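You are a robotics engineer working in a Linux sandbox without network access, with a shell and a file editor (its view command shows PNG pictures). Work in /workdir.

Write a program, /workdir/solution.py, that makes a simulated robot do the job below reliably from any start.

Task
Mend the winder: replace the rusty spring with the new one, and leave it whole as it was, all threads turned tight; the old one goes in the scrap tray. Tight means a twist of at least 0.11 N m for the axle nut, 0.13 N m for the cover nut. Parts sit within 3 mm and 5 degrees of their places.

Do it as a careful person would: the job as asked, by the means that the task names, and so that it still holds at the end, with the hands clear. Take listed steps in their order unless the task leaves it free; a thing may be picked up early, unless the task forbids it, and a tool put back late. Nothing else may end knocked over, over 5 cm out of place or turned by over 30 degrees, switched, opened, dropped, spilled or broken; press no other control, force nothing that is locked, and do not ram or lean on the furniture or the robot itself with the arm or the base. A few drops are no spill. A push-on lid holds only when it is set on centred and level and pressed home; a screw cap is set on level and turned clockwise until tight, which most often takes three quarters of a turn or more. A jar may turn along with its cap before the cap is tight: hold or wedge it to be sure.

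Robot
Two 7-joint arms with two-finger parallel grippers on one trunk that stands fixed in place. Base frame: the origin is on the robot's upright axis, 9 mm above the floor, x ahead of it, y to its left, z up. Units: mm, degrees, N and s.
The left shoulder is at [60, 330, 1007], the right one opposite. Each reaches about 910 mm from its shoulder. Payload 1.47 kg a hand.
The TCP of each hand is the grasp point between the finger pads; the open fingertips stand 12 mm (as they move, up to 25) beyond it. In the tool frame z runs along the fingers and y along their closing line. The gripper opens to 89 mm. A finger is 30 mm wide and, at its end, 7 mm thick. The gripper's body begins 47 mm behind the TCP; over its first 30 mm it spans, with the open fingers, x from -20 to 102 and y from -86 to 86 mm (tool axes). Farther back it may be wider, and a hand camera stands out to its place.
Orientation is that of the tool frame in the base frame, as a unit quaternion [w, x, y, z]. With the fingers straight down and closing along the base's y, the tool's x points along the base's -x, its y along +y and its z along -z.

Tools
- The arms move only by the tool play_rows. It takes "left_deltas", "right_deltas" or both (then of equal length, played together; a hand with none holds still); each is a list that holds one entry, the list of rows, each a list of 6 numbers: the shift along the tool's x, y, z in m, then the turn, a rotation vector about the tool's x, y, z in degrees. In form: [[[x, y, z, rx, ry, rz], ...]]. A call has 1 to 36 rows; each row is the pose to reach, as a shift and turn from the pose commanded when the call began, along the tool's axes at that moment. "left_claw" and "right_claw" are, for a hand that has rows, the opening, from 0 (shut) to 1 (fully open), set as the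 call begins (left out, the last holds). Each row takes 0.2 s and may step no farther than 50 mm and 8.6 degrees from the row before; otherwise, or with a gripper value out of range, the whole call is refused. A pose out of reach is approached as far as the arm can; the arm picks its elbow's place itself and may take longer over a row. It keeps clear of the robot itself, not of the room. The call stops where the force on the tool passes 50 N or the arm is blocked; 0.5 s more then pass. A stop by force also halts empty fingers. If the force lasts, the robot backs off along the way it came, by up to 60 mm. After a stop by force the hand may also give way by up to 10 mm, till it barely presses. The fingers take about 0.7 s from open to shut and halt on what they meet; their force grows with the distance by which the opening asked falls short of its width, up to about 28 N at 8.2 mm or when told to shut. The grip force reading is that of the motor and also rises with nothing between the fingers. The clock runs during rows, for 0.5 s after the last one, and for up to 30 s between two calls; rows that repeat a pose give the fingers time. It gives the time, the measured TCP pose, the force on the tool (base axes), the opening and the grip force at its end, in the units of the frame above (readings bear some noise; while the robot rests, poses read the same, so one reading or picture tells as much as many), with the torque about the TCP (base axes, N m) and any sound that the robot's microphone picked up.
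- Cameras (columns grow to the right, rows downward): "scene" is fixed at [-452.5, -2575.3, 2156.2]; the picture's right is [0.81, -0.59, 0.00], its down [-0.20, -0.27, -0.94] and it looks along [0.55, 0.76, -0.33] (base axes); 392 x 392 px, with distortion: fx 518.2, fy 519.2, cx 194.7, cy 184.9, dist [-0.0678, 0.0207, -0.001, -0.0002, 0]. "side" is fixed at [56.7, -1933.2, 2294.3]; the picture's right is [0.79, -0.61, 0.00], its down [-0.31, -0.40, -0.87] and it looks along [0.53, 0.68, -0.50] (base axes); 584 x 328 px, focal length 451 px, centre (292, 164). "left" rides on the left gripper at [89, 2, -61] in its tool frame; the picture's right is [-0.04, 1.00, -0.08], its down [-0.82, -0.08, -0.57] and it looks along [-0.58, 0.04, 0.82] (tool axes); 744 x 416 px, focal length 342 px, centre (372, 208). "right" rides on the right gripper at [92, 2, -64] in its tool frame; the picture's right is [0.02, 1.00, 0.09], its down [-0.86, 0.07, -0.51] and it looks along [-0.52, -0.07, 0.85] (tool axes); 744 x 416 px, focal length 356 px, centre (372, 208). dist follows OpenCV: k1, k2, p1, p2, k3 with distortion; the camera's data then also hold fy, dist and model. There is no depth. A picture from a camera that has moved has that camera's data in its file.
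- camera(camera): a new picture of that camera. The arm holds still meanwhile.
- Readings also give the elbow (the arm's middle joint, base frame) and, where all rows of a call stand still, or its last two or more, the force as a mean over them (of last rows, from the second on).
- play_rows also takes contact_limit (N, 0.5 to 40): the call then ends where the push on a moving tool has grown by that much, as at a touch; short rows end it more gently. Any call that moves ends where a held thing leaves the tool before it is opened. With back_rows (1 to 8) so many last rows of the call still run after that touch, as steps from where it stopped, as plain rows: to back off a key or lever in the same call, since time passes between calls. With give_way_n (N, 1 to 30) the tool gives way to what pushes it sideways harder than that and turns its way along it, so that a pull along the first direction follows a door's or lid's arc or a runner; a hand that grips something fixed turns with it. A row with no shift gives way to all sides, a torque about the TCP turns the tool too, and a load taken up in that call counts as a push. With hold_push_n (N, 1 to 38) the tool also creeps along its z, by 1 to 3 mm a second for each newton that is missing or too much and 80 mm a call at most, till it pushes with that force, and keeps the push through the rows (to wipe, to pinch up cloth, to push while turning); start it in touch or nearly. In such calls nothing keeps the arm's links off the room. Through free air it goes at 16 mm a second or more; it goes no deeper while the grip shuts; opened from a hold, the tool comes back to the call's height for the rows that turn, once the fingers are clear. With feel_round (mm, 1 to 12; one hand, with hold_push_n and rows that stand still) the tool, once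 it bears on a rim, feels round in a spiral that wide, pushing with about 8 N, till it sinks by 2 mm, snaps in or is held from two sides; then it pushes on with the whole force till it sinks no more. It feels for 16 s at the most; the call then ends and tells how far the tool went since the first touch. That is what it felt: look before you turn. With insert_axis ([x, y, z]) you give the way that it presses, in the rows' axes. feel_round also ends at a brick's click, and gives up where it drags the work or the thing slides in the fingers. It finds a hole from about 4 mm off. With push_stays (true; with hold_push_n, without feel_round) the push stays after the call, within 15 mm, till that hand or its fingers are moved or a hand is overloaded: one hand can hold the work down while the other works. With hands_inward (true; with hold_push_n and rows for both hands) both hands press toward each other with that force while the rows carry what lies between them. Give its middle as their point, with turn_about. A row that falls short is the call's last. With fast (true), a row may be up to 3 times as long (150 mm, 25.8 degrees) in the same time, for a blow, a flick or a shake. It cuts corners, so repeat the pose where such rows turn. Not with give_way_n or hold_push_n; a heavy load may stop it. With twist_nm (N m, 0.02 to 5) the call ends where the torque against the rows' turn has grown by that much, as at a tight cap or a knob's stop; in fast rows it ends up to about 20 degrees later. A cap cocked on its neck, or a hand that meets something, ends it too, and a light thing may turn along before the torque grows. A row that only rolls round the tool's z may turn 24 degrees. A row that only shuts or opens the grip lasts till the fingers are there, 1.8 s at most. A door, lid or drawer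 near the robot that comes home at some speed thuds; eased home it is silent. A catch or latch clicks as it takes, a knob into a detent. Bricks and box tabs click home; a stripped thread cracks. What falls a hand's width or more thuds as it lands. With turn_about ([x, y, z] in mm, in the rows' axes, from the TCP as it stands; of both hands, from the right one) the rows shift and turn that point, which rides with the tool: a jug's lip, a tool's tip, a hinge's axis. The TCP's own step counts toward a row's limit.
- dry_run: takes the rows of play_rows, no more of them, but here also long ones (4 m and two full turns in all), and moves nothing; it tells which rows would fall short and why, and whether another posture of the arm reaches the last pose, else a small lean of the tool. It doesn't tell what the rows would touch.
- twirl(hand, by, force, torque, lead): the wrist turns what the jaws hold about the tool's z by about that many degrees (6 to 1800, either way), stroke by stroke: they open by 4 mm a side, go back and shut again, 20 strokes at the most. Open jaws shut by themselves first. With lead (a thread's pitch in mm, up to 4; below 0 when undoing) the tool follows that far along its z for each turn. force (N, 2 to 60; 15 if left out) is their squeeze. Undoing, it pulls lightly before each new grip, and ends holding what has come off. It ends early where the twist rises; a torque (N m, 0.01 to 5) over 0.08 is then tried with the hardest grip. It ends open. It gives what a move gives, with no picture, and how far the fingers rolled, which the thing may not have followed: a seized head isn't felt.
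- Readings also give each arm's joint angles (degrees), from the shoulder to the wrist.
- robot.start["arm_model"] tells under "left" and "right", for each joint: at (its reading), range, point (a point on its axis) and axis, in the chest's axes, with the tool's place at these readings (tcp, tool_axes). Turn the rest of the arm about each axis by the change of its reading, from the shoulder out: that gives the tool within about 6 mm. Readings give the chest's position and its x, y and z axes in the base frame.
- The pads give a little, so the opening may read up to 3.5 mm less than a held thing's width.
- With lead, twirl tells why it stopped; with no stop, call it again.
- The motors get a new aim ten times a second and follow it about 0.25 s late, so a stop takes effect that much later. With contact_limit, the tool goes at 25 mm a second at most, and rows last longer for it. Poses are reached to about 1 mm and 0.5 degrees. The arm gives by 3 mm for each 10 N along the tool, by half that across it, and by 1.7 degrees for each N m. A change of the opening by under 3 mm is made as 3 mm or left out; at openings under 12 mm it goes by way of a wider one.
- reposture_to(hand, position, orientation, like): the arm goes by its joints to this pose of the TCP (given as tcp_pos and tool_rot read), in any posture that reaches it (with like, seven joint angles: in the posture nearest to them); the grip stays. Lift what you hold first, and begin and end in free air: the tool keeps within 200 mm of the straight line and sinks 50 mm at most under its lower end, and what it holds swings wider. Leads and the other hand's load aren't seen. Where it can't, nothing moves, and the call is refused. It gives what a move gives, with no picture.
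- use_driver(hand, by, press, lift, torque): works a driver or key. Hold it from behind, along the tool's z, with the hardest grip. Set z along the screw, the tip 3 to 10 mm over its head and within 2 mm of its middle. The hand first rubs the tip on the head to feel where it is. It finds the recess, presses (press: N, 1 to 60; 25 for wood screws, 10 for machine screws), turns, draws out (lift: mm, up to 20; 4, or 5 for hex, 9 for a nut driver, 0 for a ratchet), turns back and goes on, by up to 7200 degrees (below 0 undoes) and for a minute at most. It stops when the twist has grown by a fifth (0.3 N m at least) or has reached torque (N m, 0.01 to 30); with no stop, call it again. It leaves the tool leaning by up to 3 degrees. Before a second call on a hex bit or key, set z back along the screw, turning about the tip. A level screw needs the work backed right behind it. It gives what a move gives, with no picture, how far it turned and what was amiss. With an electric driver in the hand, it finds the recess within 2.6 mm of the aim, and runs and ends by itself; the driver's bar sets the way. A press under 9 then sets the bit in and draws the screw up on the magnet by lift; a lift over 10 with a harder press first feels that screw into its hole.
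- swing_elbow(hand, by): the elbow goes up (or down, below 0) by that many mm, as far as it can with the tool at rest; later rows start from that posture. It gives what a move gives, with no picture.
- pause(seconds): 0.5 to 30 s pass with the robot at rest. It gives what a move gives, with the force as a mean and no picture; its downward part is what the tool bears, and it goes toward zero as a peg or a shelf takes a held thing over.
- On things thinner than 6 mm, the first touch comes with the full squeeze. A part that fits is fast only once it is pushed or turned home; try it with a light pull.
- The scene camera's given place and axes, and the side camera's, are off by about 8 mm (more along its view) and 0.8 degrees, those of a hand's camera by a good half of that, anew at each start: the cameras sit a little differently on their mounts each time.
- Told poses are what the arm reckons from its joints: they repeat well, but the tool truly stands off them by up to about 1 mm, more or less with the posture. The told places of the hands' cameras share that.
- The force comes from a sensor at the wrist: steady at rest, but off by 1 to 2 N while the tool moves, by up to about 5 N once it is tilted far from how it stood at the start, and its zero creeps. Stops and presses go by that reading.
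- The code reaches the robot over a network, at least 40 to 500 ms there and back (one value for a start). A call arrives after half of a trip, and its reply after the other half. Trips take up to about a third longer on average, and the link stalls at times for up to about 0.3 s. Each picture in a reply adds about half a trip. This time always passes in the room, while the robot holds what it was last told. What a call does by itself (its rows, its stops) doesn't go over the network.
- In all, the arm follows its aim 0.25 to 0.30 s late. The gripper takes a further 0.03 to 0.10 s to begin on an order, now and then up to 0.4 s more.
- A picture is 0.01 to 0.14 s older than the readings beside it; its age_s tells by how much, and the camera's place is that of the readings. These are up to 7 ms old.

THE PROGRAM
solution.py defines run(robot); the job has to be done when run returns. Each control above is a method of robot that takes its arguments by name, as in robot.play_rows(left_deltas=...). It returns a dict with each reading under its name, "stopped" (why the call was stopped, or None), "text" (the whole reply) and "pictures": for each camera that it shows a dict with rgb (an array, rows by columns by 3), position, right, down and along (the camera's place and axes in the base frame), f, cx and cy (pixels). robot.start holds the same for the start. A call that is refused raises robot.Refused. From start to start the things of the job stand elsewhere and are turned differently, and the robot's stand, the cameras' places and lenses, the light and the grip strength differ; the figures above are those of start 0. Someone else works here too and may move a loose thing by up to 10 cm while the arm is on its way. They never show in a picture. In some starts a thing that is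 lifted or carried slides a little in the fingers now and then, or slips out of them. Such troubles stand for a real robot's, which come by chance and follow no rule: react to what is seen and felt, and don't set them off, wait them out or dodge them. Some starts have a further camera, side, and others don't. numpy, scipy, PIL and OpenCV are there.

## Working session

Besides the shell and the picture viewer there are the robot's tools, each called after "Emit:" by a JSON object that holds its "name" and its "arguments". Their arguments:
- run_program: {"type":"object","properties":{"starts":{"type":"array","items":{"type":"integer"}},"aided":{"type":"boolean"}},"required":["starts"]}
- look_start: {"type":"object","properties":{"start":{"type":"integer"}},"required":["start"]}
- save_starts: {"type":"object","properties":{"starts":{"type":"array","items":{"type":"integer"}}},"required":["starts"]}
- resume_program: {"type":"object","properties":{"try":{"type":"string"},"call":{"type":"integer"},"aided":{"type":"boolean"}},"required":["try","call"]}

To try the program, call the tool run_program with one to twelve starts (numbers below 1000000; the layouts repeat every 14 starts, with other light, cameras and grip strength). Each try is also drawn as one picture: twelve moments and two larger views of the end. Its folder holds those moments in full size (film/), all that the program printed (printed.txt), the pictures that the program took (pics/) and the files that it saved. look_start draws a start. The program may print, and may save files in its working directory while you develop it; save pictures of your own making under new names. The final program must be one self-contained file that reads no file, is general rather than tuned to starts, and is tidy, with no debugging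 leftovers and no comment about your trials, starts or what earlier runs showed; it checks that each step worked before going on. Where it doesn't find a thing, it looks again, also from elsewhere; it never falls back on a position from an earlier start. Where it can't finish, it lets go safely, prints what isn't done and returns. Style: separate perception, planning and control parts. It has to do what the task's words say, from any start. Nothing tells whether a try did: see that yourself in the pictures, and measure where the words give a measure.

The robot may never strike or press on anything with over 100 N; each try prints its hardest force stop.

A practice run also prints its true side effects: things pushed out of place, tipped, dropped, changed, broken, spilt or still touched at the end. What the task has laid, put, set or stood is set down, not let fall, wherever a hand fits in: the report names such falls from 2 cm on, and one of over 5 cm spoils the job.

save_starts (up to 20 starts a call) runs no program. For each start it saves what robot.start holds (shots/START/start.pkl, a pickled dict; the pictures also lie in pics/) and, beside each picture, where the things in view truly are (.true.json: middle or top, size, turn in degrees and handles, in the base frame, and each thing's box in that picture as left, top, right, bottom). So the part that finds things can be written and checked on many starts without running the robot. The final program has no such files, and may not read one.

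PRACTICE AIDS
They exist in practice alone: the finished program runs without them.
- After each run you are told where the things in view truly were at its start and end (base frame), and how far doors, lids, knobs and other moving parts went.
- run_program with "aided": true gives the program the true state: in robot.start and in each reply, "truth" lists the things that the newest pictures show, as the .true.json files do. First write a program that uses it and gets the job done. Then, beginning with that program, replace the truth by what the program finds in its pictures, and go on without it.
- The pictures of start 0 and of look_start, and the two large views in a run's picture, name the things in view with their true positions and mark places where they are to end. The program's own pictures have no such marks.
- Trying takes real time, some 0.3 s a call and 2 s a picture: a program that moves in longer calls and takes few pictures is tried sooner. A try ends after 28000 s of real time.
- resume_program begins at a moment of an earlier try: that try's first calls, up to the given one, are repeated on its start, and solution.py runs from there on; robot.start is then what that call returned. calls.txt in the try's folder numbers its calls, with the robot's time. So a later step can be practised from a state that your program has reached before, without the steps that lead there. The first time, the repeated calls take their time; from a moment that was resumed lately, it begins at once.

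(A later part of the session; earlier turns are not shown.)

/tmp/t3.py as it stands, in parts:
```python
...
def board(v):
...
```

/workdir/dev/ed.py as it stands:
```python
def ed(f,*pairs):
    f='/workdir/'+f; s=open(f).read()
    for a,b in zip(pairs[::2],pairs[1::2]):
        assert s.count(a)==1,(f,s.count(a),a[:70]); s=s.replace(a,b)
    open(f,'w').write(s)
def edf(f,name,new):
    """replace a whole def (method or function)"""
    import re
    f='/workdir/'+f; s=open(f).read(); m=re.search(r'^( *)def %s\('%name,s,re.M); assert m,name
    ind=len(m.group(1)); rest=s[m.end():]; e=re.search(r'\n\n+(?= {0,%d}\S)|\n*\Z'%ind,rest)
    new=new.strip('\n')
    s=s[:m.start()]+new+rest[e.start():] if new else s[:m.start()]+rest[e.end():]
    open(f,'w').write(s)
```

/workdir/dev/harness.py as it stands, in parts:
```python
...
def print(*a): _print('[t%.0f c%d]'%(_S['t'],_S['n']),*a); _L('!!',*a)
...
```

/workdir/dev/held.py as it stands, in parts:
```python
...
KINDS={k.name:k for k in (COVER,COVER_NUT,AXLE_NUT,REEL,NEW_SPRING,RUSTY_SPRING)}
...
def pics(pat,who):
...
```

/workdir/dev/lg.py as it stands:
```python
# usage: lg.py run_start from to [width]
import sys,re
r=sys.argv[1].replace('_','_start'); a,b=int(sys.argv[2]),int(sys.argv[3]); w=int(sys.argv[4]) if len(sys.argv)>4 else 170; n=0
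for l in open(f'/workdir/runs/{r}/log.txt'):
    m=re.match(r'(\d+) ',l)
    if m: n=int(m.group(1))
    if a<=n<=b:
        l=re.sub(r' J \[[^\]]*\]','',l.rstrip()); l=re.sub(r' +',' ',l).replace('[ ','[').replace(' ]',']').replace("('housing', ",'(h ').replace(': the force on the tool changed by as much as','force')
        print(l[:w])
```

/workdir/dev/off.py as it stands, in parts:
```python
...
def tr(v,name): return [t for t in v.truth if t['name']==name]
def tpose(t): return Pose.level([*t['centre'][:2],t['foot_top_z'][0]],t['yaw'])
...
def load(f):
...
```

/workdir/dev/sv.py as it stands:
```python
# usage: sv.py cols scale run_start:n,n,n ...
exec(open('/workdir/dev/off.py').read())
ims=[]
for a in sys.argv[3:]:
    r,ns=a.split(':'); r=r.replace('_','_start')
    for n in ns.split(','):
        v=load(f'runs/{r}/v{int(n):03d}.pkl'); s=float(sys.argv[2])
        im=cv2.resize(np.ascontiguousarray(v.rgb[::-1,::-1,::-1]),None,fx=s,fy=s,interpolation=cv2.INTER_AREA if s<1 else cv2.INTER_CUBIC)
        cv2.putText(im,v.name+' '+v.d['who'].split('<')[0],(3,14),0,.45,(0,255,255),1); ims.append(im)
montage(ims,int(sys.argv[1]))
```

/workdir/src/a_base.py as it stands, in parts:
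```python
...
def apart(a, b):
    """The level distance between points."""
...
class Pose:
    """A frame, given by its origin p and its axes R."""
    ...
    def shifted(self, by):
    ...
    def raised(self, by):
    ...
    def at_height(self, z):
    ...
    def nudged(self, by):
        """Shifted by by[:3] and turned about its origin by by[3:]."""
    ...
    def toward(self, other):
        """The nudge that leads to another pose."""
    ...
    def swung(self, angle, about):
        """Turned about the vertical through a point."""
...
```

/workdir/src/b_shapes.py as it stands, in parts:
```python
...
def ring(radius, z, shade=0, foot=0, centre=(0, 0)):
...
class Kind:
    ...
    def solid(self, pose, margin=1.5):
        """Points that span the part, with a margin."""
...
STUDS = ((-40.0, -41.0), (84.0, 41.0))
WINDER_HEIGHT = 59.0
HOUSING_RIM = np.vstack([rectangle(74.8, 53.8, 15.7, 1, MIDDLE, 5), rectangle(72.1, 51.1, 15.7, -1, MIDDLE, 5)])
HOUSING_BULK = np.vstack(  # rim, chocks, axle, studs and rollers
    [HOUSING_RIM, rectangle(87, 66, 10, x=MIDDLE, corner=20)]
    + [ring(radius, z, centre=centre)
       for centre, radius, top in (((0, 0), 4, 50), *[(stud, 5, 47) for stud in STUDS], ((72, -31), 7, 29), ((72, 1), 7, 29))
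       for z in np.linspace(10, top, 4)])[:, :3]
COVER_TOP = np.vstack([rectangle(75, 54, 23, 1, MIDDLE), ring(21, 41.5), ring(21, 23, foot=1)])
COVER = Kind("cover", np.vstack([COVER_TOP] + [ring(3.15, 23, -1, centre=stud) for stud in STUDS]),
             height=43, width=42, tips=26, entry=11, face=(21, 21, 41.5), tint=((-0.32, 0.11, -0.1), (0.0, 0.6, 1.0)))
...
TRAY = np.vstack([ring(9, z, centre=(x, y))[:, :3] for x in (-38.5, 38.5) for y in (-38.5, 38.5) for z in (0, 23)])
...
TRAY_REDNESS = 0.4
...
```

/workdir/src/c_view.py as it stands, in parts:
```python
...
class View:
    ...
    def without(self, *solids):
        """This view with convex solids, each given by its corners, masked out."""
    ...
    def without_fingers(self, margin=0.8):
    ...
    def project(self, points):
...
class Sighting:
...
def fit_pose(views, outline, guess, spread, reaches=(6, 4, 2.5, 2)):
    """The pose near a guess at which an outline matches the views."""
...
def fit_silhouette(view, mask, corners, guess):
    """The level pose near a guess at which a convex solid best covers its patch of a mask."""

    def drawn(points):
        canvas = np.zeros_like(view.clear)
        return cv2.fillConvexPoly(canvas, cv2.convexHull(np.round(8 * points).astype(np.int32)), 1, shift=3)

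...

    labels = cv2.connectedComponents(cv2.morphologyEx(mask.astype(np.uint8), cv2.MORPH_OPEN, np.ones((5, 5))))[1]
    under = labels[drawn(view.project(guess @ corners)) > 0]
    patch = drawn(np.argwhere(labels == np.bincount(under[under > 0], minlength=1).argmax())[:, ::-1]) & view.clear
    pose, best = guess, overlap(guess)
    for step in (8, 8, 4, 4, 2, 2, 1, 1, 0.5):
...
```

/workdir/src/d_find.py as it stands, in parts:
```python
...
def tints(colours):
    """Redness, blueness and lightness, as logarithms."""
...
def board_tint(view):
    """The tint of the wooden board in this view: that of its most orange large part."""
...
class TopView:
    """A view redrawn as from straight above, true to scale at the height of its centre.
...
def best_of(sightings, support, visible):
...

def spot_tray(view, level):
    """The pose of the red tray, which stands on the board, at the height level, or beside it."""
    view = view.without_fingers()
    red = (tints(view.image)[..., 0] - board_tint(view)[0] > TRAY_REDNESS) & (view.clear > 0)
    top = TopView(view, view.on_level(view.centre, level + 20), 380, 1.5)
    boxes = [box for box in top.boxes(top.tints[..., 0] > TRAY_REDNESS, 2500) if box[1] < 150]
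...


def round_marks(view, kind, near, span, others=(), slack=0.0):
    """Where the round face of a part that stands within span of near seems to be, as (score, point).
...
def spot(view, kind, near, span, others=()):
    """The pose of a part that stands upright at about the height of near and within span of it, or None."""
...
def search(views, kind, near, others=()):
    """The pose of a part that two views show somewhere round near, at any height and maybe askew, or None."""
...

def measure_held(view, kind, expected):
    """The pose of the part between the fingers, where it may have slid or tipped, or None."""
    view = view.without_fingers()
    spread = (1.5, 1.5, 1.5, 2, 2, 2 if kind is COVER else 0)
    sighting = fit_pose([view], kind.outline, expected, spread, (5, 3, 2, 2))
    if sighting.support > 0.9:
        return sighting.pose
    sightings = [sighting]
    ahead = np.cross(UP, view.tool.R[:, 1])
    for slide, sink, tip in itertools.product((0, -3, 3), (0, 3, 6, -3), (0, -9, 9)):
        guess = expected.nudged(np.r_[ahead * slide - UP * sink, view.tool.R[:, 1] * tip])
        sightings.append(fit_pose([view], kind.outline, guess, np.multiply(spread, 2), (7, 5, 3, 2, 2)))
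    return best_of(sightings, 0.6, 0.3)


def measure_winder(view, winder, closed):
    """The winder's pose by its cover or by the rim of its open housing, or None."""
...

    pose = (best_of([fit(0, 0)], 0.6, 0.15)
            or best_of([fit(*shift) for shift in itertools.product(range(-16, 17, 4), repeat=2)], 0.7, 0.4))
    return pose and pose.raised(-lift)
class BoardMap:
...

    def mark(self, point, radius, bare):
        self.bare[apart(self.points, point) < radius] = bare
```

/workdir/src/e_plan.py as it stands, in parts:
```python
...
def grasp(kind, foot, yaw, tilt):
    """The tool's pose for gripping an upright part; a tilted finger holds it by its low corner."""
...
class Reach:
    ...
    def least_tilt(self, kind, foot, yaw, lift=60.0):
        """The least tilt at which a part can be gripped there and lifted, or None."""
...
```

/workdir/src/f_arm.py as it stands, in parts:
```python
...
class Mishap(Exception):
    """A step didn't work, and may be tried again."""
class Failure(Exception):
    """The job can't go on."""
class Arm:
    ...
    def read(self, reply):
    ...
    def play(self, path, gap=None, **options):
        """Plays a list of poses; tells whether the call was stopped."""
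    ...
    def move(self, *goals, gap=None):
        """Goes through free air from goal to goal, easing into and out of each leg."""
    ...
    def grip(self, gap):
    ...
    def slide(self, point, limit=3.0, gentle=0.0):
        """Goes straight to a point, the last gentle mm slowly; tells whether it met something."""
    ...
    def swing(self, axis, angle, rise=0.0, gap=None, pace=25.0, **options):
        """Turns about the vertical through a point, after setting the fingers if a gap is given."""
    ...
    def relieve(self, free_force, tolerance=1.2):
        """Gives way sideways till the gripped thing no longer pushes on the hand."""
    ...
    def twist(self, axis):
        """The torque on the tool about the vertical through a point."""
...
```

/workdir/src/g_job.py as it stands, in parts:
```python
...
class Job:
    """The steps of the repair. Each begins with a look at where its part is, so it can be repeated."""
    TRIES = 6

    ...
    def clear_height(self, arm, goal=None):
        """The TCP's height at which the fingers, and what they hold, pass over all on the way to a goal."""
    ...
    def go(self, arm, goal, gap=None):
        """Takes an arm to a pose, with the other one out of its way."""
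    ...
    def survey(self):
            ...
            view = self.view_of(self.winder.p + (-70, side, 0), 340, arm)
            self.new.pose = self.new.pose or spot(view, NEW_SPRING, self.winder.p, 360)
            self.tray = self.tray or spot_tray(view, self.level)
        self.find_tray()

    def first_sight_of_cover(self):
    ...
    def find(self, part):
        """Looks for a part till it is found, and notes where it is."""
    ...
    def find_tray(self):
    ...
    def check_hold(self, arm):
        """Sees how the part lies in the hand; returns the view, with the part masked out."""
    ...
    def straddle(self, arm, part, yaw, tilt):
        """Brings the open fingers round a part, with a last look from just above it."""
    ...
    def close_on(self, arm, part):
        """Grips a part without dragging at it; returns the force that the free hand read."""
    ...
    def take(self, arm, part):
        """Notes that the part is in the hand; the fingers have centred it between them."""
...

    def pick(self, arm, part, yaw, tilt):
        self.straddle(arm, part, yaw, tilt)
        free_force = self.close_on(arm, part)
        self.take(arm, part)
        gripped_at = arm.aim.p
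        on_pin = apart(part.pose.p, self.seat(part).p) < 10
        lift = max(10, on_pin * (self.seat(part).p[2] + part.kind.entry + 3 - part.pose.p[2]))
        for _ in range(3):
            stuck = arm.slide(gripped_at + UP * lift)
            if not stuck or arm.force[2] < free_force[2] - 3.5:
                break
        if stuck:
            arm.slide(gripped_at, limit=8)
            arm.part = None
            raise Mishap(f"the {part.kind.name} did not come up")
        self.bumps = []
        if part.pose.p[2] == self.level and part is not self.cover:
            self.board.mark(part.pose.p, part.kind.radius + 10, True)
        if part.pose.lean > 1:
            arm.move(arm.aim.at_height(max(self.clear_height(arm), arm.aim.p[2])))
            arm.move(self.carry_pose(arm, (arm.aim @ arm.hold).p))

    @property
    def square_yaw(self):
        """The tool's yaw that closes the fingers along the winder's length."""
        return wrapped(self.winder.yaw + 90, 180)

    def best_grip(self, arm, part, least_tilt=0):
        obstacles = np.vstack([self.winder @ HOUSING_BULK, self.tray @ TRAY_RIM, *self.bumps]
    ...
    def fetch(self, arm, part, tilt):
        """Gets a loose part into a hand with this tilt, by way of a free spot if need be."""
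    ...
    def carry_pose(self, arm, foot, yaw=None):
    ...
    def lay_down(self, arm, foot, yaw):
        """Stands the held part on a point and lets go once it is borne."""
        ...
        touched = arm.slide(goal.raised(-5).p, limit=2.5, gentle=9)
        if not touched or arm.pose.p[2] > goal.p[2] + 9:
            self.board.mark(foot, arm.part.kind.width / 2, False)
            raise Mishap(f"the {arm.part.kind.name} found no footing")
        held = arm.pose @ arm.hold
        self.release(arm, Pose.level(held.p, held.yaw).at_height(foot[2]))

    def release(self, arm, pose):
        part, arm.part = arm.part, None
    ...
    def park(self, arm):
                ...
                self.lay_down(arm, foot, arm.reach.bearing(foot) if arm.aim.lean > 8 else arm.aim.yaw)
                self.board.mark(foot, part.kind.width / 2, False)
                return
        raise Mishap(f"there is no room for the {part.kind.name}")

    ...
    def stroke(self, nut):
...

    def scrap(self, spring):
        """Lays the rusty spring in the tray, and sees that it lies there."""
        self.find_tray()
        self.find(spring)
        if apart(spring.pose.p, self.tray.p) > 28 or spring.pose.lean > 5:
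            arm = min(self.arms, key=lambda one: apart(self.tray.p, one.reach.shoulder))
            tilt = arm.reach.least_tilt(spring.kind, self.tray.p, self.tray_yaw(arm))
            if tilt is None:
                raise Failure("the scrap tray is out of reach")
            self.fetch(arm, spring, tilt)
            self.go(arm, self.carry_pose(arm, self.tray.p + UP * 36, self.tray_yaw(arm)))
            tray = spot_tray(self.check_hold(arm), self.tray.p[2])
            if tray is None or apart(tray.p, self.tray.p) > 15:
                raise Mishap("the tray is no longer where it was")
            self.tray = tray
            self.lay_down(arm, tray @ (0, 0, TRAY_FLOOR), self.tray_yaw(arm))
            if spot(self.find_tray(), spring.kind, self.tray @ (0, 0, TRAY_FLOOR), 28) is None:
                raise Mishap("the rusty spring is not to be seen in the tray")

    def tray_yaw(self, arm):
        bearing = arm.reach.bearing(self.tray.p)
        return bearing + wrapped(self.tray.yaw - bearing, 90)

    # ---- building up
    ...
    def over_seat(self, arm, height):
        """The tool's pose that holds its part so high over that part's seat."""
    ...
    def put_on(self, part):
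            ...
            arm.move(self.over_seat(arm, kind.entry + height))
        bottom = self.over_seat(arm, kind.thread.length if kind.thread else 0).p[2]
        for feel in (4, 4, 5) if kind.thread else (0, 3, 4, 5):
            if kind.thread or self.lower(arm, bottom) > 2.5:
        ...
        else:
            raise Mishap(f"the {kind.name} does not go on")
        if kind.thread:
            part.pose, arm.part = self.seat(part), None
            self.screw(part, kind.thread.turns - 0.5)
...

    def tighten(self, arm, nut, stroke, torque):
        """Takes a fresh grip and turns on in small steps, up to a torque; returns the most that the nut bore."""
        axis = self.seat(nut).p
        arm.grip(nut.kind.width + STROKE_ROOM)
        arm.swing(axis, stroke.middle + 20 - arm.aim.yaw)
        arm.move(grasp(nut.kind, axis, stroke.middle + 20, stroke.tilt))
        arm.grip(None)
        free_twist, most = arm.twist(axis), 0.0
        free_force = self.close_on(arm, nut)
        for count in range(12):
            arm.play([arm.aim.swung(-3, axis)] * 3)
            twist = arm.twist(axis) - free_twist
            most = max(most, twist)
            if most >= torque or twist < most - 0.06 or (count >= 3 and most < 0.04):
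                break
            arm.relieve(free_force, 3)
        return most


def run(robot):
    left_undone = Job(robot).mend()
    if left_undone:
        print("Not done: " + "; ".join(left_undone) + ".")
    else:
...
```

```bash
cd /workdir && cat > dev/parks.py <<'EOF'
import re,glob,pickle,sys,numpy as np
N={'reel':'strap reel','cover':'winder cover'}
for d in sorted(glob.glob('/workdir/runs/'+sys.argv[1])):
    L=open(d+'/log.txt').read().split('\n'); out=[]; pend=[]
    for i,l in enumerate(L):
        m=re.match(r'   spot ([a-z ]+) \[(.*)\]',l)
        if m: pend=[p for p in pend if p[0]!=m.group(1) or 'cover nut'==p[0]]+[(m.group(1),np.array(m.group(2).split(),float))]
        m=re.match(r'\d+ PIC (v\d+)',l)
        if m and pend:
            T=pickle.load(open(f'{d}/{m.group(1)}.pkl','rb'))['truth'] or []
            hy=[t['yaw'] for t in T if t['name']=='winder housing']
            for p in pend[:]:
                for t in T:
                    if t['name']==N.get(p[0],p[0]):
                        c=np.array(t['centre'][:2]); a=np.radians(t['yaw'])
                        if p[0]=='cover': c-=22*np.array([np.cos(a),np.sin(a)])
                        if np.linalg.norm(c-p[1][:2])<30 and any(q is p for q in pend):
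                            out.append('%s %s%s'%(''.join(w[0] for w in p[0].split()),(c-p[1][:2]).round().astype(int),(' y%+d'%(t['yaw']-hy[0]) if p[0]=='cover' and hy else '')+(' T%d'%t['tilt'] if t['tilt'] else ''))); pend=[q for q in pend if q is not p]
    print(d[14:],' | '.join(out))
EOF
python dev/parks.py '01[34]_*'
```

```text
013_start0 cn [-1  1] | cn [-3  0] | c [0 0] y-1 | an [0 1] | r [-1 -1] | rs [-1  0] | ns [0 2]
013_start13 cn [0 1] | cn [ 2 -1] | c [1 0] y-1 | an [0 0] | r [2 1] | rs [0 1] | ns [ 2 -1]
013_start3 cn [0 0] | cn [-1 -1] | c [ 1 -1] y+0 | an [13  0]
013_start8 cn [0 2] | cn [1 0] | c [0 1] y+0 | an [1 1] | r [1 0] | rs [1 0] | ns [1 2]
014_start1 cn [-1  0] | cn [-2  0] | c [1 0] y+0 | an [-1  0] | r [0 0] | rs [0 0] | ns [-1  0] | cn [-2  1]
014_start10 cn [1 1] | cn [-1  1] | c [0 1] y+0 | an [1 1] | r [0 1] | rs [1 1] | ns [0 1]
014_start11 cn [0 0] | cn [-2  1] | c [0 0] y-1 | an [1 0] | r [1 0] | rs [1 0] | ns [0 0] | cn [0 0] | cn [0 0] | cn [1 0] | cn [1 0] | cn [0 0]
014_start12 cn [1 1] | cn [1 1] | c [1 1] y+0 | an [0 1] | r [2 2] | rs [1 1] | ns [1 0]
014_start14 cn [1 0] | cn [0 1] | c [0 0] y+0 | an [0 1] | r [0 0] | rs [1 0] | ns [0 1]
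014_start17 cn [0 0] | cn [-1  0] | c [1 0] y+0 | an [-1  1] | r [1 0] | rs [0 0] | rs [-1  0] | rs [ 0 -1] | rs [-1  0] | rs [0 0] | rs [1 0]
014_start2 cn [1 0] | cn [-1  1] | c [1 1] y+0 | an [0 0] | r [0 1] | rs [0 1] | rs [-2  2] | ns [0 0]
014_start4 cn [0 0] | cn [-2  1] | c [0 1] y+0 | an [0 0] | r [0 0] | rs [0 1]
014_start5 cn [1 0] | cn [1 0] | c [0 0] y+0 | an [0 0] | r [1 0] | rs [1 0]
014_start6 cn [0 0] | cn [ 0 -1] | c [1 0] y+0 | an [ 0 -1] | r [17  2] T6 | r [ 1 -1] | rs [1 0] | cn [ 4 -5] | cn [1 0] | cn [0 0] | cn [0 0] | cn [1 0]
014_start7 cn [0 0] | cn [-2  2] | c [1 0] y+0 | an [0 0] | r [0 0] | rs [0 0] | ns [2 1]
014_start9 cn [ 0 -1] | cn [-4  2] | c [ 0 -1] y-8 | an [0 0] | r [0 0] | rs [0 0]
```

```bash
cd /workdir && python dev/lg.py 014_4 0 18 150 | grep -v ' t[0-9]* [LR] '; python dev/lg.py 014_4 205 260 150 | grep -v ' t[0-9]* [LR] ' | head -40; python dev/sv.py 2 0.75 014_4:5,6,7,25
```

```text
 mount [0.94, 0.97, 11.41, -0.12, 0.37, 0.25]
 mount [2.08, 4.98, 8.33, 0.04, -0.12, 0.17]
## 0 find the winder call 0 t 0 cpu 0
4 PIC v001 first_sight_of_cover<survey<_att (h [720.0, 97.0, 766.0], -90.0, 0)
6 PIC v002 view_of<survey<_att (h [720.0, 97.0, 766.0], -90.0, 0)
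8 PIC v003 view_of<survey<_att (h [720.0, 97.0, 766.0], -90.0, 0)
10 PIC v004 view_of<survey<_att (h [720.0, 97.0, 766.0], -90.0, 0)
 mount [1.22, 1.22, 11.32, 0.04, 0.22, 0.27] support 0.96
 = calib cover [720.5 118.2 757.] y-90.2 l0.0 true [720. 119. 757.5] y-90 tilt 0 ERR [0.5 -0.8 -0.5]
12 PIC v005 view_of<survey<_att (h [720.0, 97.0, 766.0], -90.0, 0)
 = spot360 z741 new spring [724.3 157.7 727.6] y0.0 l0.0 true [821. -20. 741.] y-89 tilt 0 ERR [-96.7 177.7 -13.4]
 = tray scrap tray [691.8 -150.7 741.] y82.3 l0.0 true [692. -150. 741.] y-98 tilt 0 ERR [-0.2 -0.7 -0.]
14 PIC v006 view_of<survey<_att (h [720.0, 97.0, 766.0], -90.0, 0)
17 PIC v007 view_of<find_tray<survey (h [720.0, 97.0, 766.0], -90.0, 0)
 = tray scrap tray [692.1 -150. 741.] y82.7 l0.0 true [692. -150. 741.] y-98 tilt 0 ERR [0.1 0. -0.]
## 1 take off the cover nut call 17 t 24.8 cpu 1
205 PIC v023 check_hold<scrap<_att (h [720.0, 96.0, 766.0], -90.0, 0)
 = held rusty spring [692.4 -150.1 775.5] y-7.8 l0.6 true [692. -150. 776.] y-98 tilt 0 ERR [0.4 -0.1 -0.5]
 = expected rusty spring [692.6 -150.2 776.1] y-7.8 l0.3 true [692. -150. 776.] y-98 tilt 0 ERR [0.6 -0.2 0.1]
 = tray scrap tray [690. -149.5 741.] y82.1 l0.0 true [692. -150. 741.] y-98 tilt 0 ERR [-2. 0.5 -0.]
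211 PIC v024 view_of<find_tray<scrap (h [720.0, 96.0, 766.0], -90.0, 0)
 = tray scrap tray [692.5 -149.9 741.] y82.1 l0.0 true [692. -151. 741.] y-98 tilt 0 ERR [0.5 1.1 -0.]
 = spot28 z745 rusty spring [690.6 -150.7 748.9] y0.0 l0.0 true [690. -151. 745.] y-98 tilt 0 ERR [0.6 0.3 3.9]
## 8 fit the new spring call 211 t 420.8 cpu 3
214 PIC v025 view_of<find<install (h [720.0, 96.0, 766.0], -90.0, 0)
 = spot8 z728 new spring None true [821. -20. 741.] y-89 tilt 0
216 PIC v026 view_of<find<install (h [720.0, 96.0, 766.0], -90.0, 0)
 = search new spring None true [821. -20. 741.] y-89 tilt 0
218 PIC v027 view_of<find<install (h [720.0, 96.0, 766.0], -90.0, 0)
 = search new spring [589.6 116.7 761.9] y-11.2 l67.2 true [821. -20. 741.] y-89 tilt 0 ERR [-231.4 136.7 20.9]
 grip L 137 y-30 t45
 grip L 137 y-30 t45
 grip R None
220 PIC v028 straddle<pick<pick_loose (h [720.0, 96.0, 766.0], -90.0, 0)
 = measure new spring None true [821. -20. 741.] y-89 tilt 0
!! While trying to fit the new spring: the new spring is no longer where it was.
224 PIC v029 view_of<find<install (h [720.0, 96.0, 766.0], -90.0, 0)
226 PIC v030 view_of<find<install (h [720.0, 96.0, 766.0], -90.0, 0)
 = search new spring None true [821. -20. 741.] y-89 tilt 0
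228 PIC v031 view_of<find<install (h [720.0, 96.0, 766.0], -90.0, 0)
 = search new spring None true [821. -20. 741.] y-89 tilt 0
 = search new spring None true [821. -20. 741.] y-89 tilt 0
230 PIC v032 view_of<find<install (h [720.0, 96.0, 766.0], -90.0, 0)
 = search new spring None true [821. -20. 741.] y-89 tilt 0
 = search new spring None true [821. -20. 741.] y-89 tilt 0
232 PIC v033 view_of<find<install (h [720.0, 96.0, 766.0], -90.0, 0)
 = search new spring None true [821. -20. 741.] y-89 tilt 0
 = search new spring None true [821. -20. 741.] y-89 tilt 0
234 PIC v034 view_of<find<install (h [720.0, 96.0, 766.0], -90.0, 0)
 = search new spring None true [821. -20. 741.] y-89 tilt 0
 = search new spring None true [821. -20. 741.] y-89 tilt 0
236 PIC v035 view_of<find<install (h [720.0, 96.0, 766.0], -90.0, 0)
 = search new spring None true [821. -20. 741.] y-89 tilt 0
 = search new spring None true [821. -20. 741.] y-89 tilt 0
238 PIC v036 view_of<find<install (h [720.0, 96.0, 766.0], -90.0, 0)
 = search new spring None true [821. -20. 741.] y-89 tilt 0
```

View /workdir/view/a.png

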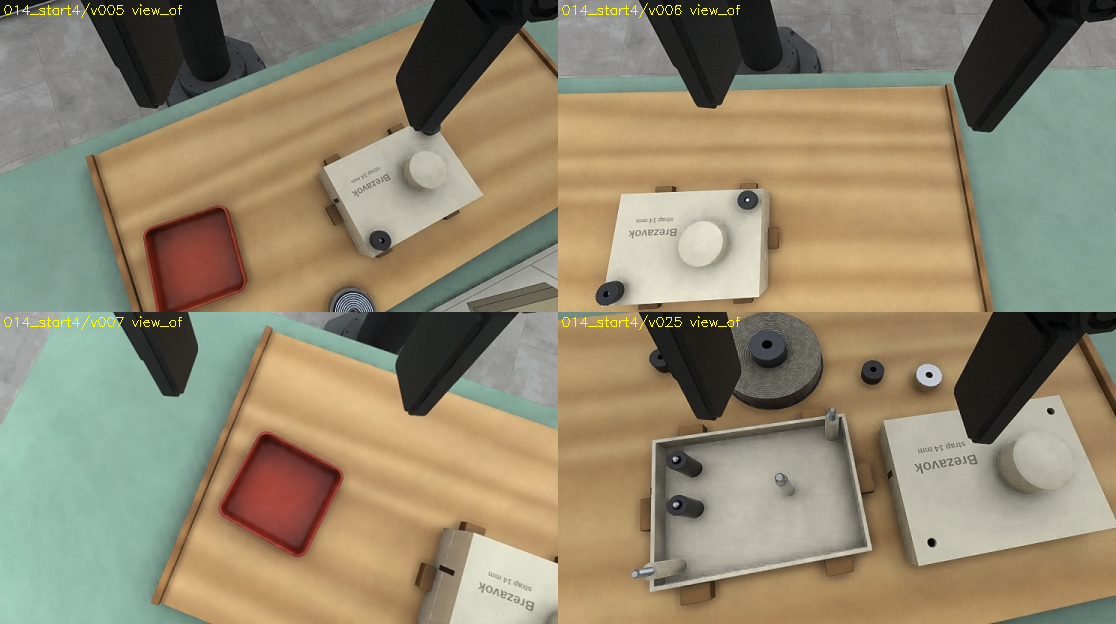

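```bash
cd /workdir && cat > /tmp/t.py <<'EOF'
exec(open('dev/held.py').read())
print('winder fits with low support/visibility')
for who in ('straddle<unscrew','straddle<pick<remove','check_hold<put_on','check_home'):
  for v in pics('014_*',who):
    W=Pose(*v.d['winder']); st=v.d['step']; closed='cover' in st
    if st=='fit the cover' and 'hold' in who: continue
    w=v.without_fingers()
    if v.d['part']: k=KINDS[v.d['part']]; w=w.without(k.solid(v.tool@Pose(*v.d['hold'])))
    if 'axle' in st or st=='take off the reel': w=w.without(REEL.solid(W.raised(16)))
    o,l=(COVER_TOP,16) if closed else (HOUSING_RIM,0)
    s=fit_pose([w],o,W.raised(l),(2,2,.3,0,0,1.5))
    if s.support<0.75 or s.visible<0.3: print(v.name,who[:12],st,'s%.2f v%.2f'%(s.support,s.visible),W.raised(l).toward(s.pose).round(1)[[0,1,5]])
print('tray')
for v in pics('01[34]_*','find_tray<scrap'):
    T=tpose(tr(v,'scrap tray')[0]); r=tr(v,'rusty spring'); inside=bool(r) and apart(r[0]['centre'],T.p)<25
    m=round_marks(v.without_fingers(),RUSTY_SPRING,T@(0,0,4),24)
    top=TopView(v,T@(0,0,16),20,1.0); red=(top.tints[...,0]>TRAY_REDNESS).mean()
    print(v.name[4:],int(inside),'%.2f'%(m[0][0] if m else 0),'red %.2f %.2f'%(red,np.median(top.tints[...,0])),end=' | ')
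EOF
python /tmp/t.py
```

```text
winder fits with low support/visibility
014_start1/v011 straddle<uns take off the cover nut s0.89 v0.18 [ 0.5 -0.9  0.3]
014_start10/v011 straddle<uns take off the cover nut s0.96 v0.23 [ 0.2 -0.7 -0.1]
014_start11/v011 straddle<uns take off the cover nut s1.00 v0.17 [ 1.  -3.6  0.1]
014_start12/v011 straddle<uns take off the cover nut s0.89 v0.19 [ 0.7 -2.   0.1]
014_start14/v011 straddle<uns take off the cover nut s0.98 v0.24 [ 0.3 -1.3 -0.1]
014_start17/v011 straddle<uns take off the cover nut s0.92 v0.24 [0.8 0.3 0.4]
014_start2/v011 straddle<uns take off the cover nut s0.87 v0.23 [ 0.9 -1.9  0.4]
014_start4/v011 straddle<uns take off the cover nut s0.90 v0.20 [ 0.2 -1.6  0.4]
014_start5/v011 straddle<uns take off the cover nut s0.93 v0.20 [0.2 0.5 0.3]
014_start6/v011 straddle<uns take off the cover nut s0.93 v0.20 [-0.   1.   0.1]
014_start7/v011 straddle<uns take off the cover nut s0.95 v0.19 [ 0.8 -3.   0.5]
014_start9/v011 straddle<uns take off the cover nut s0.85 v0.17 [ 0.9 -2.3  0.1]
014_start1/v048 check_hold<p fit the cover nut s1.00 v0.17 [-0.1 -0.7  0. ]
014_start1/v052 check_hold<p fit the cover nut s0.94 v0.16 [-1.4 -0.3  0. ]
014_start10/v049 check_hold<p fit the cover nut s0.98 v0.20 [-0.3 -0.3  0. ]
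014_start11/v048 check_hold<p fit the cover nut s0.96 v0.13 [ 0.1 -2.2 -0. ]
014_start11/v052 check_hold<p fit the cover nut s0.96 v0.13 [ 0.1 -2.3 -0. ]
014_start11/v056 check_hold<p fit the cover nut s0.96 v0.13 [ 0.1 -2.3 -0. ]
014_start11/v060 check_hold<p fit the cover nut s0.96 v0.13 [ 0.1 -2.2 -0. ]
014_start11/v064 check_hold<p fit the cover nut s0.96 v0.13 [ 0.2 -2.2 -0. ]
014_start11/v068 check_hold<p fit the cover nut s0.96 v0.13 [ 0.1 -2.4 -0. ]
014_start12/v045 check_hold<p fit the cover nut s1.00 v0.20 [ 0.2 -0.1 -0. ]
014_start14/v045 check_hold<p fit the cover nut s0.98 v0.23 [ 0.2 -0.2 -0. ]
014_start2/v055 check_hold<p fit the cover nut s0.95 v0.19 [ 0.3  0.1 -0. ]
014_start5/v043 check_hold<p fit the cover nut s0.97 v0.20 [ 0.  0. -0.]
014_start6/v055 check_hold<p fit the cover nut s0.97 v0.20 [ 0.3 -0.4  0. ]
014_start6/v061 check_hold<p fit the cover nut s0.05 v0.19 [-1.1 -0.  -0.7]
014_start6/v065 check_hold<p fit the cover nut s0.05 v0.20 [ 0.1  0.  -1.3]
014_start6/v069 check_hold<p fit the cover nut s0.05 v0.20 [-0.7 -0.  -0.8]
014_start6/v073 check_hold<p fit the cover nut s0.05 v0.20 [-0.1 -0.  -0.5]
014_start7/v048 check_hold<p fit the cover nut s0.94 v0.16 [0.  0.2 0.1]
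tray
start0/v022 0 0.00 red 1.00 0.64 | start0/v026 1 0.67 red 0.09 0.13 | start13/v020 0 0.00 red 1.00 0.75 | start13/v024 1 0.82 red 0.11 0.09 | start8/v020 0 0.00 red 1.00 0.71 | start8/v024 1 0.79 red 0.14 0.16 | start1/v020 0 0.00 red 1.00 0.76 | start1/v024 1 0.73 red 0.12 0.17 | start10/v020 0 0.00 red 1.00 0.64 | start10/v024 1 0.79 red 0.07 0.11 | start11/v020 0 0.00 red 1.00 0.75 | start11/v024 1 0.79 red 0.12 0.17 | start12/v020 0 0.00 red 1.00 0.73 | start12/v024 1 0.79 red 0.12 0.16 | start14/v020 0 0.00 red 1.00 0.70 | start14/v024 1 0.73 red 0.13 0.21 | start17/v020 0 0.00 red 1.00 0.63 | start17/v024 0 0.00 red 1.00 0.63 | start17/v029 0 0.00 red 1.00 0.62 | start17/v034 0 0.00 red 1.00 0.63 | start17/v039 0 0.00 red 1.00 0.63 | start17/v044 0 0.00 red 1.00 0.64 | start2/v020 0 0.00 red 1.00 0.72 | start2/v023 0 0.00 red 1.00 0.73 | start2/v029 0 0.00 red 1.00 0.71 | start2/v034 1 0.80 red 0.10 0.18 | start4/v020 0 0.00 red 1.00 0.62 | start4/v024 1 0.77 red 0.09 0.12 | start5/v020 0 0.00 red 1.00 0.81 | start5/v024 1 0.78 red 0.15 0.22 | start6/v029 0 0.00 red 1.00 0.65 | start6/v033 1 0.81 red 0.11 0.12 | start7/v020 0 0.00 red 1.00 0.69 | start7/v024 1 0.79 red 0.15 0.14 | start9/v022 0 0.00 red 1.00 0.66 | start9/v026 1 0.67 red 0.09 0.11 | start9/v027 1 0.66 red 0.09 0.10 | start9/v031 1 0.66 red 0.09 0.11 | start9/v035 1 0.66 red 0.08 0.11 | start9/v039 1 0.67 red 0.09 0.10 | start9/v043 1 0.67 red 0.09 0.10 | 
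```

```bash
cd /workdir && cat > /tmp/e.py <<'EOF'
exec(open('dev/ed.py').read())
ed('src/b_shapes.py','''    + [ring(radius, z, centre=centre)
       for centre, radius, top in (((0, 0), 4, 50), *[(stud, 5, 47) for stud in STUDS], ((72, -31), 7, 29), ((72, 1), 7, 29))
       for z in np.linspace(10, top, 4)])[:, :3]''','''    + [ring(radius, z, centre=centre) for centre, radius, top in POSTS for z in np.linspace(10, top, 4)])[:, :3]''',
'''HOUSING_BULK = np.vstack(  # rim, chocks, axle, studs and rollers''','''POSTS = [((0, 0), 4, 50), *[(stud, 5, 47) for stud in STUDS], *[(roller, 7, 29) for roller in ROLLERS]]
HOUSING_BULK = np.vstack(  # the rim, the chocks round it and the posts''',
'''WINDER_HEIGHT = 59.0''','''ROLLERS = ((72.0, -31.0), (72.0, 1.0))
WINDER_HEIGHT = 59.0''')
ed('src/c_view.py','''    under = labels[drawn(view.project(guess @ corners)) > 0]
    patch = drawn(np.argwhere(labels == np.bincount(under[under > 0], minlength=1).argmax())[:, ::-1]) & view.clear
''','''    areas = np.bincount(labels[drawn(view.project(guess @ corners)) > 0], minlength=2)[1:]
    if areas.max() == 0:
        return Sighting(guess, 0.0, 0.0)
    patch = drawn(np.argwhere(np.isin(labels, 1 + np.flatnonzero(areas > areas.max() / 20)))[:, ::-1]) & view.clear
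''')
edf('src/d_find.py','measure_held','''
def measure_held(view, kind, expected):
    """The pose of the part between the fingers. It counts as having slid only where the view plainly says so."""
    view = view.without_fingers()
    spread = (1.5, 1.5, 1.5, 2, 2, 2) if kind is COVER else (1, 1, 0.5, 0, 0, 0)

    def fit(slide, tip, turn):
        closing = view.tool.R[:, 1]
        guess = expected.nudged(np.r_[np.cross(UP, closing) * slide, closing * tip + UP * turn])
        return fit_pose([view], kind.outline, guess, spread, (5, 3, 2, 2))

    turns = range(-15, 16, 3) if kind is COVER else (0,)
    return (best_of([fit(0, 0, 0)], 0.75 if kind is COVER else 0.5, 0.3)
            or best_of([fit(*by) for by in itertools.product((0, -3, 3, -6, 6), (0, -8, 8), turns)], 0.6, 0.3)
            or expected)
''')
ed('src/d_find.py','''    pose = (best_of([fit(0, 0)], 0.6, 0.15)
            or best_of([fit(*shift) for shift in itertools.product(range(-16, 17, 4), repeat=2)], 0.7, 0.4))''',
'''    pose = (best_of([fit(0, 0)], 0.75, 0.06)
            or best_of([fit(*shift) for shift in itertools.product(range(-16, 17, 4), repeat=2)], 0.62, 0.06))''',
'''    def mark(self, point, radius, bare):
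        self.bare[apart(self.points, point) < radius] = bare''','''    def mark(self, solid, bare):
        """Notes that the board under a convex solid is bare, or that it is not."""
        cells = np.round((solid - self.points[0, 0])[:, :2] / self.CELL).astype(np.int32)
        self.bare[cv2.fillConvexPoly(np.zeros(self.bare.shape, np.uint8), cv2.convexHull(cells), 1) > 0] = bare''',
'''def spot_tray(view, level):
    """The pose of the red tray, which stands on the board, at the height level, or beside it."""
    view = view.without_fingers()
    red = (tints(view.image)[..., 0] - board_tint(view)[0] > TRAY_REDNESS) & (view.clear > 0)
''','''def tray_mask(view):
    return (tints(view.image)[..., 0] - board_tint(view)[0] > TRAY_REDNESS) & (view.clear > 0)


def measure_tray(view, guess):
    """The exact pose of the tray, of which little may show, or None."""
    view = view.without_fingers()
    return best_of([fit_silhouette(view, tray_mask(view), TRAY, guess)], 0.87, 0.2)


def spot_tray(view, level):
    """The pose of the red tray, which stands on the board, at the height level, or beside it."""
    view = view.without_fingers()
    red = tray_mask(view)
''')
EOF
python /tmp/e.py && cat > /tmp/t.py <<'EOF'
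exec(open('dev/held.py').read())
import time
for v in pics('01[34]_*','check_hold<scrap'):
    k=KINDS[v.d['part']]; E=v.tool@Pose(*v.d['hold']); T=tpose(tr(v,'scrap tray')[0]); w=v.without(k.solid(measure_held(v,k,E))).without_fingers()
    o=[]
    for sh in ((0,0,0),(10,0,0),(0,25,0),(-40,0,0)):
        s=fit_silhouette(w,tray_mask(w),TRAY,T.shifted(sh)); o.append('%s s%.2f v%.2f'%(T.toward(s.pose)[[0,1,5]].round(0).astype(int),s.support,s.visible))
    print(v.name[4:],*o)
rng=np.random.default_rng(0); res={}
for v in pics('01[34]_*','check_hold<put_on'):
    k=KINDS[v.d['part']]; E=v.tool@Pose(*v.d['hold']); H=measure_held(v,k,E); c=v.tool.R[:,1]; a=np.cross(UP,c); sg=rng.choice([-1,1])
    for name,by in dict(none=np.zeros(6),x4=np.r_[a*4*sg,0,0,0],z3=np.r_[0,0,3,0,0,0],tip8=np.r_[0,0,0,c*8*sg],yaw8=np.r_[0,0,0,0,0,8*sg]).items():
        h=measure_held(v,k,E.nudged(by)); d=E.toward(h); res.setdefault((k.name,name),[]).append((np.hypot(*d[:2]),abs(d[2]),np.hypot(*d[3:5]),abs(d[5])*(k is COVER)))
for k,r in sorted(res.items()): print(k,np.median(r,0).round(1),np.max(r,0).round(1))
EOF
python /tmp/t.py | sed 's/  */ /g'
```

```text
start0/v025 [-3 0 1] s0.97 v0.56 [-3 0 0] s0.97 v0.56 [-3 0 0] s0.97 v0.56 [-7 0 -3] s0.87 v0.53
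start13/v023 [-2 0 0] s0.98 v0.54 [-2 -1 1] s0.98 v0.54 [-2 -1 1] s0.98 v0.54 [-3 1 -6] s0.92 v0.54
start8/v023 [-2 1 0] s0.98 v0.57 [-2 0 1] s0.98 v0.57 [-2 1 0] s0.98 v0.57 [-9 2 2] s0.82 v0.50
start1/v023 [-2 0 -2] s0.97 v0.55 [-2 -1 0] s0.98 v0.55 [-2 -1 -1] s0.98 v0.55 [-9 -3 1] s0.80 v0.49
start10/v023 [-2 0 0] s0.97 v0.53 [-2 0 0] s0.97 v0.53 [-1 0 -2] s0.97 v0.53 [-9 -1 4] s0.77 v0.46
start11/v023 [-3 0 0] s0.98 v0.54 [-3 0 -1] s0.98 v0.54 [-3 0 0] s0.98 v0.54 [-8 -1 -1] s0.84 v0.49
start12/v023 [-1 0 0] s0.90 v0.43 [-1 -1 1] s0.90 v0.43 [-1 -1 -1] s0.89 v0.43 [-8 -1 -2] s0.74 v0.41
start14/v023 [-2 -1 0] s0.97 v0.56 [-2 -2 1] s0.97 v0.55 [-3 -1 0] s0.97 v0.55 [-7 -1 -3] s0.86 v0.51
start17/v023 [ 0 -2 1] s0.96 v0.39 [ 0 -1 1] s0.96 v0.39 [ 0 -1 0] s0.96 v0.39 [-58 10 12] s0.51 v0.15
start17/v028 [ 0 -1 0] s0.96 v0.38 [ 0 -1 1] s0.96 v0.38 [ 0 -1 1] s0.96 v0.38 [-52 14 8] s0.48 v0.15
start17/v033 [ 0 -1 0] s0.96 v0.38 [ 0 -1 1] s0.96 v0.38 [ 0 -1 1] s0.96 v0.38 [-52 14 8] s0.50 v0.15
start17/v038 [ 0 -1 0] s0.96 v0.39 [ 0 -1 1] s0.96 v0.38 [ 0 -1 1] s0.96 v0.38 [-54 8 13] s0.52 v0.15
start17/v043 [ 0 -1 0] s0.96 v0.39 [ 0 -1 1] s0.96 v0.39 [ 0 -1 1] s0.96 v0.39 [-58 11 10] s0.49 v0.15
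start17/v048 [ 0 -1 1] s0.96 v0.38 [ 0 -1 2] s0.96 v0.38 [ 0 -1 1] s0.96 v0.38 [-56 10 17] s0.51 v0.14
start2/v033 [-2 0 0] s0.99 v0.56 [-2 0 0] s0.99 v0.56 [-2 0 0] s0.99 v0.56 [-9 -2 3] s0.79 v0.49
start4/v023 [-2 0 0] s0.97 v0.52 [-2 1 0] s0.97 v0.52 [-2 0 0] s0.97 v0.52 [-10 0 4] s0.78 v0.46
start5/v023 [-1 -1 -1] s0.93 v0.45 [ 0 -2 -1] s0.93 v0.45 [ 0 -2 -1] s0.93 v0.45 [-1 0 -6] s0.90 v0.46
start6/v032 [-1 0 0] s0.91 v0.44 [-1 0 0] s0.91 v0.44 [-2 0 0] s0.91 v0.44 [-10 -3 5] s0.67 v0.41
start7/v023 [-2 -1 0] s0.98 v0.59 [-2 -2 0] s0.98 v0.59 [-2 -1 -1] s0.97 v0.59 [-8 -2 -3] s0.84 v0.53
start9/v025 [-1 -1 -1] s0.94 v0.42 [-1 0 0] s0.94 v0.42 [-1 -1 0] s0.94 v0.42 [-10 -2 5] s0.75 v0.34
('axle nut', 'none') [0.4 0.2 0. 0. ] [0.7 0.5 0. 0. ]
('axle nut', 'tip8') [0.7 0.2 0. 0. ] [2.4 0.4 8. 0. ]
('axle nut', 'x4') [0.6 0.2 0. 0. ] [0.7 0.3 0. 0. ]
('axle nut', 'yaw8') [0.3 0.2 0. 0. ] [0.7 0.6 0. 0. ]
('axle nut', 'z3') [0.8 0.9 0. 0. ] [1.9 1.3 0. 0. ]
('cover', 'none') [0.3 0.3 0.1 0.1] [0.9 0.7 0.3 0.3]
('cover', 'tip8') [0.3 0.3 0.1 0.1] [0.9 0.7 0.3 0.3]
('cover', 'x4') [0.3 0.3 0.1 0.1] [0.9 0.7 0.3 0.3]
('cover', 'yaw8') [0.3 0.3 0.1 0.1] [0.9 0.7 0.3 0.3]
('cover', 'z3') [0.3 0.3 0.1 0.1] [0.9 0.7 0.3 0.3]
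('cover nut', 'none') [0.4 0.5 0. 0. ] [1. 0.7 0. 0. ]
('cover nut', 'tip8') [1. 0.3 8. 0. ] [2.6 0.7 8. 0. ]
('cover nut', 'x4') [0.6 0.3 0. 0. ] [4. 0.9 8. 0. ]
('cover nut', 'yaw8') [0.3 0.5 0. 0. ] [1. 0.7 0. 0. ]
('cover nut', 'z3') [0.7 2.1 0. 0. ] [2.2 3. 0. 0. ]
('new spring', 'none') [0.5 0.1 0. 0. ] [0.8 0.6 0. 0. ]
('new spring', 'tip8') [0.5 0.2 0. 0. ] [1.4 0.6 8. 0. ]
('new spring', 'x4') [0.4 0.1 0. 0. ] [0.8 0.6 0. 0. ]
('new spring', 'yaw8') [0.5 0.1 0. 0. ] [0.8 0.7 0. 0. ]
('new spring', 'z3') [0.8 0.5 0. 0. ] [1.9 3.5 0. 0. ]
('reel', 'none') [0.5 0.5 0. 0. ] [1. 0.8 0. 0. ]
('reel', 'tip8') [0.5 0.4 0. 0. ] [1. 0.8 8. 0. ]
('reel', 'x4') [0.4 0.6 0. 0. ] [3.3 1.2 0. 0. ]
('reel', 'yaw8') [0.5 0.5 0. 0. ] [0.9 0.8 0. 0. ]
('reel', 'z3') [0.4 0.7 0. 0. ] [2.1 1.4 0. 0. ]
```

```bash
cd /workdir && cat > /tmp/e.py <<'EOF'
exec(open('dev/ed.py').read())
edf('src/d_find.py','measure_tray','''
def shows_tray(view, pose):
    """Whether the tray, of which little may be seen, stands at this pose."""
    view = view.without_fingers()
    sighting = fit_silhouette(view, tray_mask(view), TRAY, pose)
    return sighting.support > 0.8 and apart(sighting.pose.p, pose.p) < 8
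''')
J='src/g_job.py'
ed(J,'TRIES = 6','TRIES = 10',
'''            tray = spot_tray(self.check_hold(arm), self.tray.p[2])
            if tray is None or apart(tray.p, self.tray.p) > 15:
                raise Mishap("the tray is no longer where it was")
            self.tray = tray
            self.lay_down(arm, tray @ (0, 0, TRAY_FLOOR), self.tray_yaw(arm))
            if spot(self.find_tray(), spring.kind, self.tray @ (0, 0, TRAY_FLOOR), 28) is None:
                raise Mishap("the rusty spring is not to be seen in the tray")
''','''            XXX
''')
edf(J,'scrap','''
    def scrap(self, spring):
        """Lays the rusty spring in the tray."""
        if self.is_in_tray(spring):
            return
        self.find(spring)
        arm = min(self.arms, key=lambda one: apart(self.tray.p, one.reach.shoulder))
        tilt = arm.reach.least_tilt(spring.kind, self.tray.p, self.tray_yaw(arm))
        if tilt is None:
            raise Failure("the scrap tray is out of reach")
        self.fetch(arm, spring, tilt)
        self.go(arm, self.carry_pose(arm, self.tray.p + UP * 36, self.tray_yaw(arm)))
        if not shows_tray(self.check_hold(arm), self.tray):
            raise Mishap("the tray is no longer where it was")
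        self.lay_down(arm, self.tray @ (0, 0, TRAY_FLOOR), self.tray_yaw(arm))
        if not self.is_in_tray(spring):
            raise Mishap("the rusty spring is not to be seen in the tray")

    def is_in_tray(self, spring):
        view = self.find_tray().without_fingers()
        marks = round_marks(view, spring.kind, self.tray @ (0, 0, TRAY_FLOOR), 28)
        return any(score > 0.45 for score, _ in marks)
''')
ed(J,'''            self.new.pose = self.new.pose or spot(view, NEW_SPRING, self.winder.p, 360)
            self.tray = self.tray or spot_tray(view, self.level)
        self.find_tray()
''','''            view = view.without(COVER.solid(self.cover.pose, 5))
            self.new.pose = self.new.pose or spot(view, NEW_SPRING, self.winder.p, 360)
            self.tray = self.tray or spot_tray(view, self.level)
        self.find_tray()
        if self.new.pose is None:
            self.find(self.new)
''',
'''            self.board.mark(foot, arm.part.kind.width / 2, False)
            raise Mishap(f"the {arm.part.kind.name} found no footing")
        held = arm.pose @ arm.hold
''','''            raise Mishap(f"the {arm.part.kind.name} found no footing")
''',
'''        if not touched or arm.pose.p[2] > goal.p[2] + 9:
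''','''        held = arm.pose @ arm.hold
        self.board.mark(arm.part.kind.solid(held), False)
        if not touched or arm.pose.p[2] > goal.p[2] + 9:
''',
'''                self.board.mark(foot, part.kind.width / 2, False)
                return
''','''                return
''')
edf(J,'pick','''
    def pick(self, arm, part, yaw, tilt):
        self.straddle(arm, part, yaw, tilt)
        free_force = self.close_on(arm, part)
        self.take(arm, part)
        self.draw_up(arm, free_force)
        self.bumps = []
        if part.pose.p[2] == self.level:
            self.board.mark(part.kind.solid(part.pose, 10), True)
        if part.pose.lean > 1:
            arm.move(arm.aim.at_height(max(self.clear_height(arm), arm.aim.p[2])))
            arm.move(self.carry_pose(arm, (arm.aim @ arm.hold).p))

    def draw_up(self, arm, free_force):
        """Lifts the held part gently off its footing or its pin; one that is caught is left there."""
        part, start = arm.part, arm.aim.p
        held, seat = arm.aim @ arm.hold, self.seat(part)
        lift = max(10, (apart(held.p, seat.p) < 10) * (seat.p[2] + part.kind.entry + 3 - held.p[2]))
        for _ in range(3):
            stopped = arm.slide(start + UP * lift)
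            caught = arm.force[2] < free_force[2] - (2.0 if part.kind.thread else 3.5)
            if caught or not stopped:
                break
        if caught or stopped:
            arm.slide(start, limit=8)
            part.pose, arm.part = held, None
            raise Mishap(f"the {part.kind.name} is caught")
''')
ed(J,'''        bottom = self.over_seat(arm, kind.thread.length if kind.thread else 0).p[2]
''','''        bottom, free_force = self.over_seat(arm, kind.thread.length if kind.thread else 0).p[2], arm.force
''','''        else:
            raise Mishap(f"the {kind.name} does not go on")
''','''        else:
            self.draw_up(arm, free_force)
            raise Mishap(f"the {kind.name} does not go on")
''')
edf(J,'tighten','''
    def tighten(self, arm, nut, stroke, torque):
        """Takes a fresh grip and turns on in small steps, up to a torque; returns the most that the nut bore.

        Pads that slip on the nut's corners take hold again on its flats.
        """
        axis, half = self.seat(nut).p, min(27.0, stroke.angle / 2)
        arm.grip(nut.kind.width + STROKE_ROOM)
        arm.swing(axis, stroke.middle + half - arm.aim.yaw)
        arm.move(grasp(nut.kind, axis, stroke.middle + half, stroke.tilt))
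        arm.grip(None)
        free_twist = arm.twist(axis)
        free_force = self.close_on(arm, nut)
        most, first_gap = 0.0, arm.gap
        for count in range(int(2 * half / 3)):
            arm.play([arm.aim.swung(-3, axis)] * 3)
            most = max(most, arm.twist(axis) - free_twist)
            turns_freely = count >= 4 and most < 0.05 and abs(arm.gap - first_gap) < 0.5
            if most >= torque or turns_freely:
                break
            arm.relieve(free_force, 3)
        return most
''')
EOF
python /tmp/e.py && grep -h 'slide<pick' runs/01[34]_start*/log.txt -B2 | grep -v '^--' | python -c "
import sys,re
L=sys.stdin.read().split('\n'); out={}
for i,l in enumerate(L):
    if 'slide<pick' in l and 'close_on' in L[i-2]:
        f=lambda s:float(re.search(r'F \[(.*?)\]',s).group(1).split()[2]); g=float(re.search(r' g([\d.]+) F',l).group(1)); g0=float(re.search(r' g([\d.]+) F',L[i-2]).group(1))
        if g0>g+4: out.setdefault(round(g/3)*3,[]).append(round(f(l)-f(L[i-2]),1))
for k in sorted(out): print(k,min(out[k]),sorted(out[k])[len(out[k])//2],max(out[k]),len(out[k]))
"
```

```text
15 -0.1 0.0 0.0 2
18 -0.5 -0.2 0.1 25
21 -1.0 -0.2 0.2 14
24 -0.5 -0.2 -0.1 9
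30 -1.5 -1.1 -0.7 30
42 -1.4 -1.0 -0.6 28
51 -1.7 -1.2 -0.1 61
```

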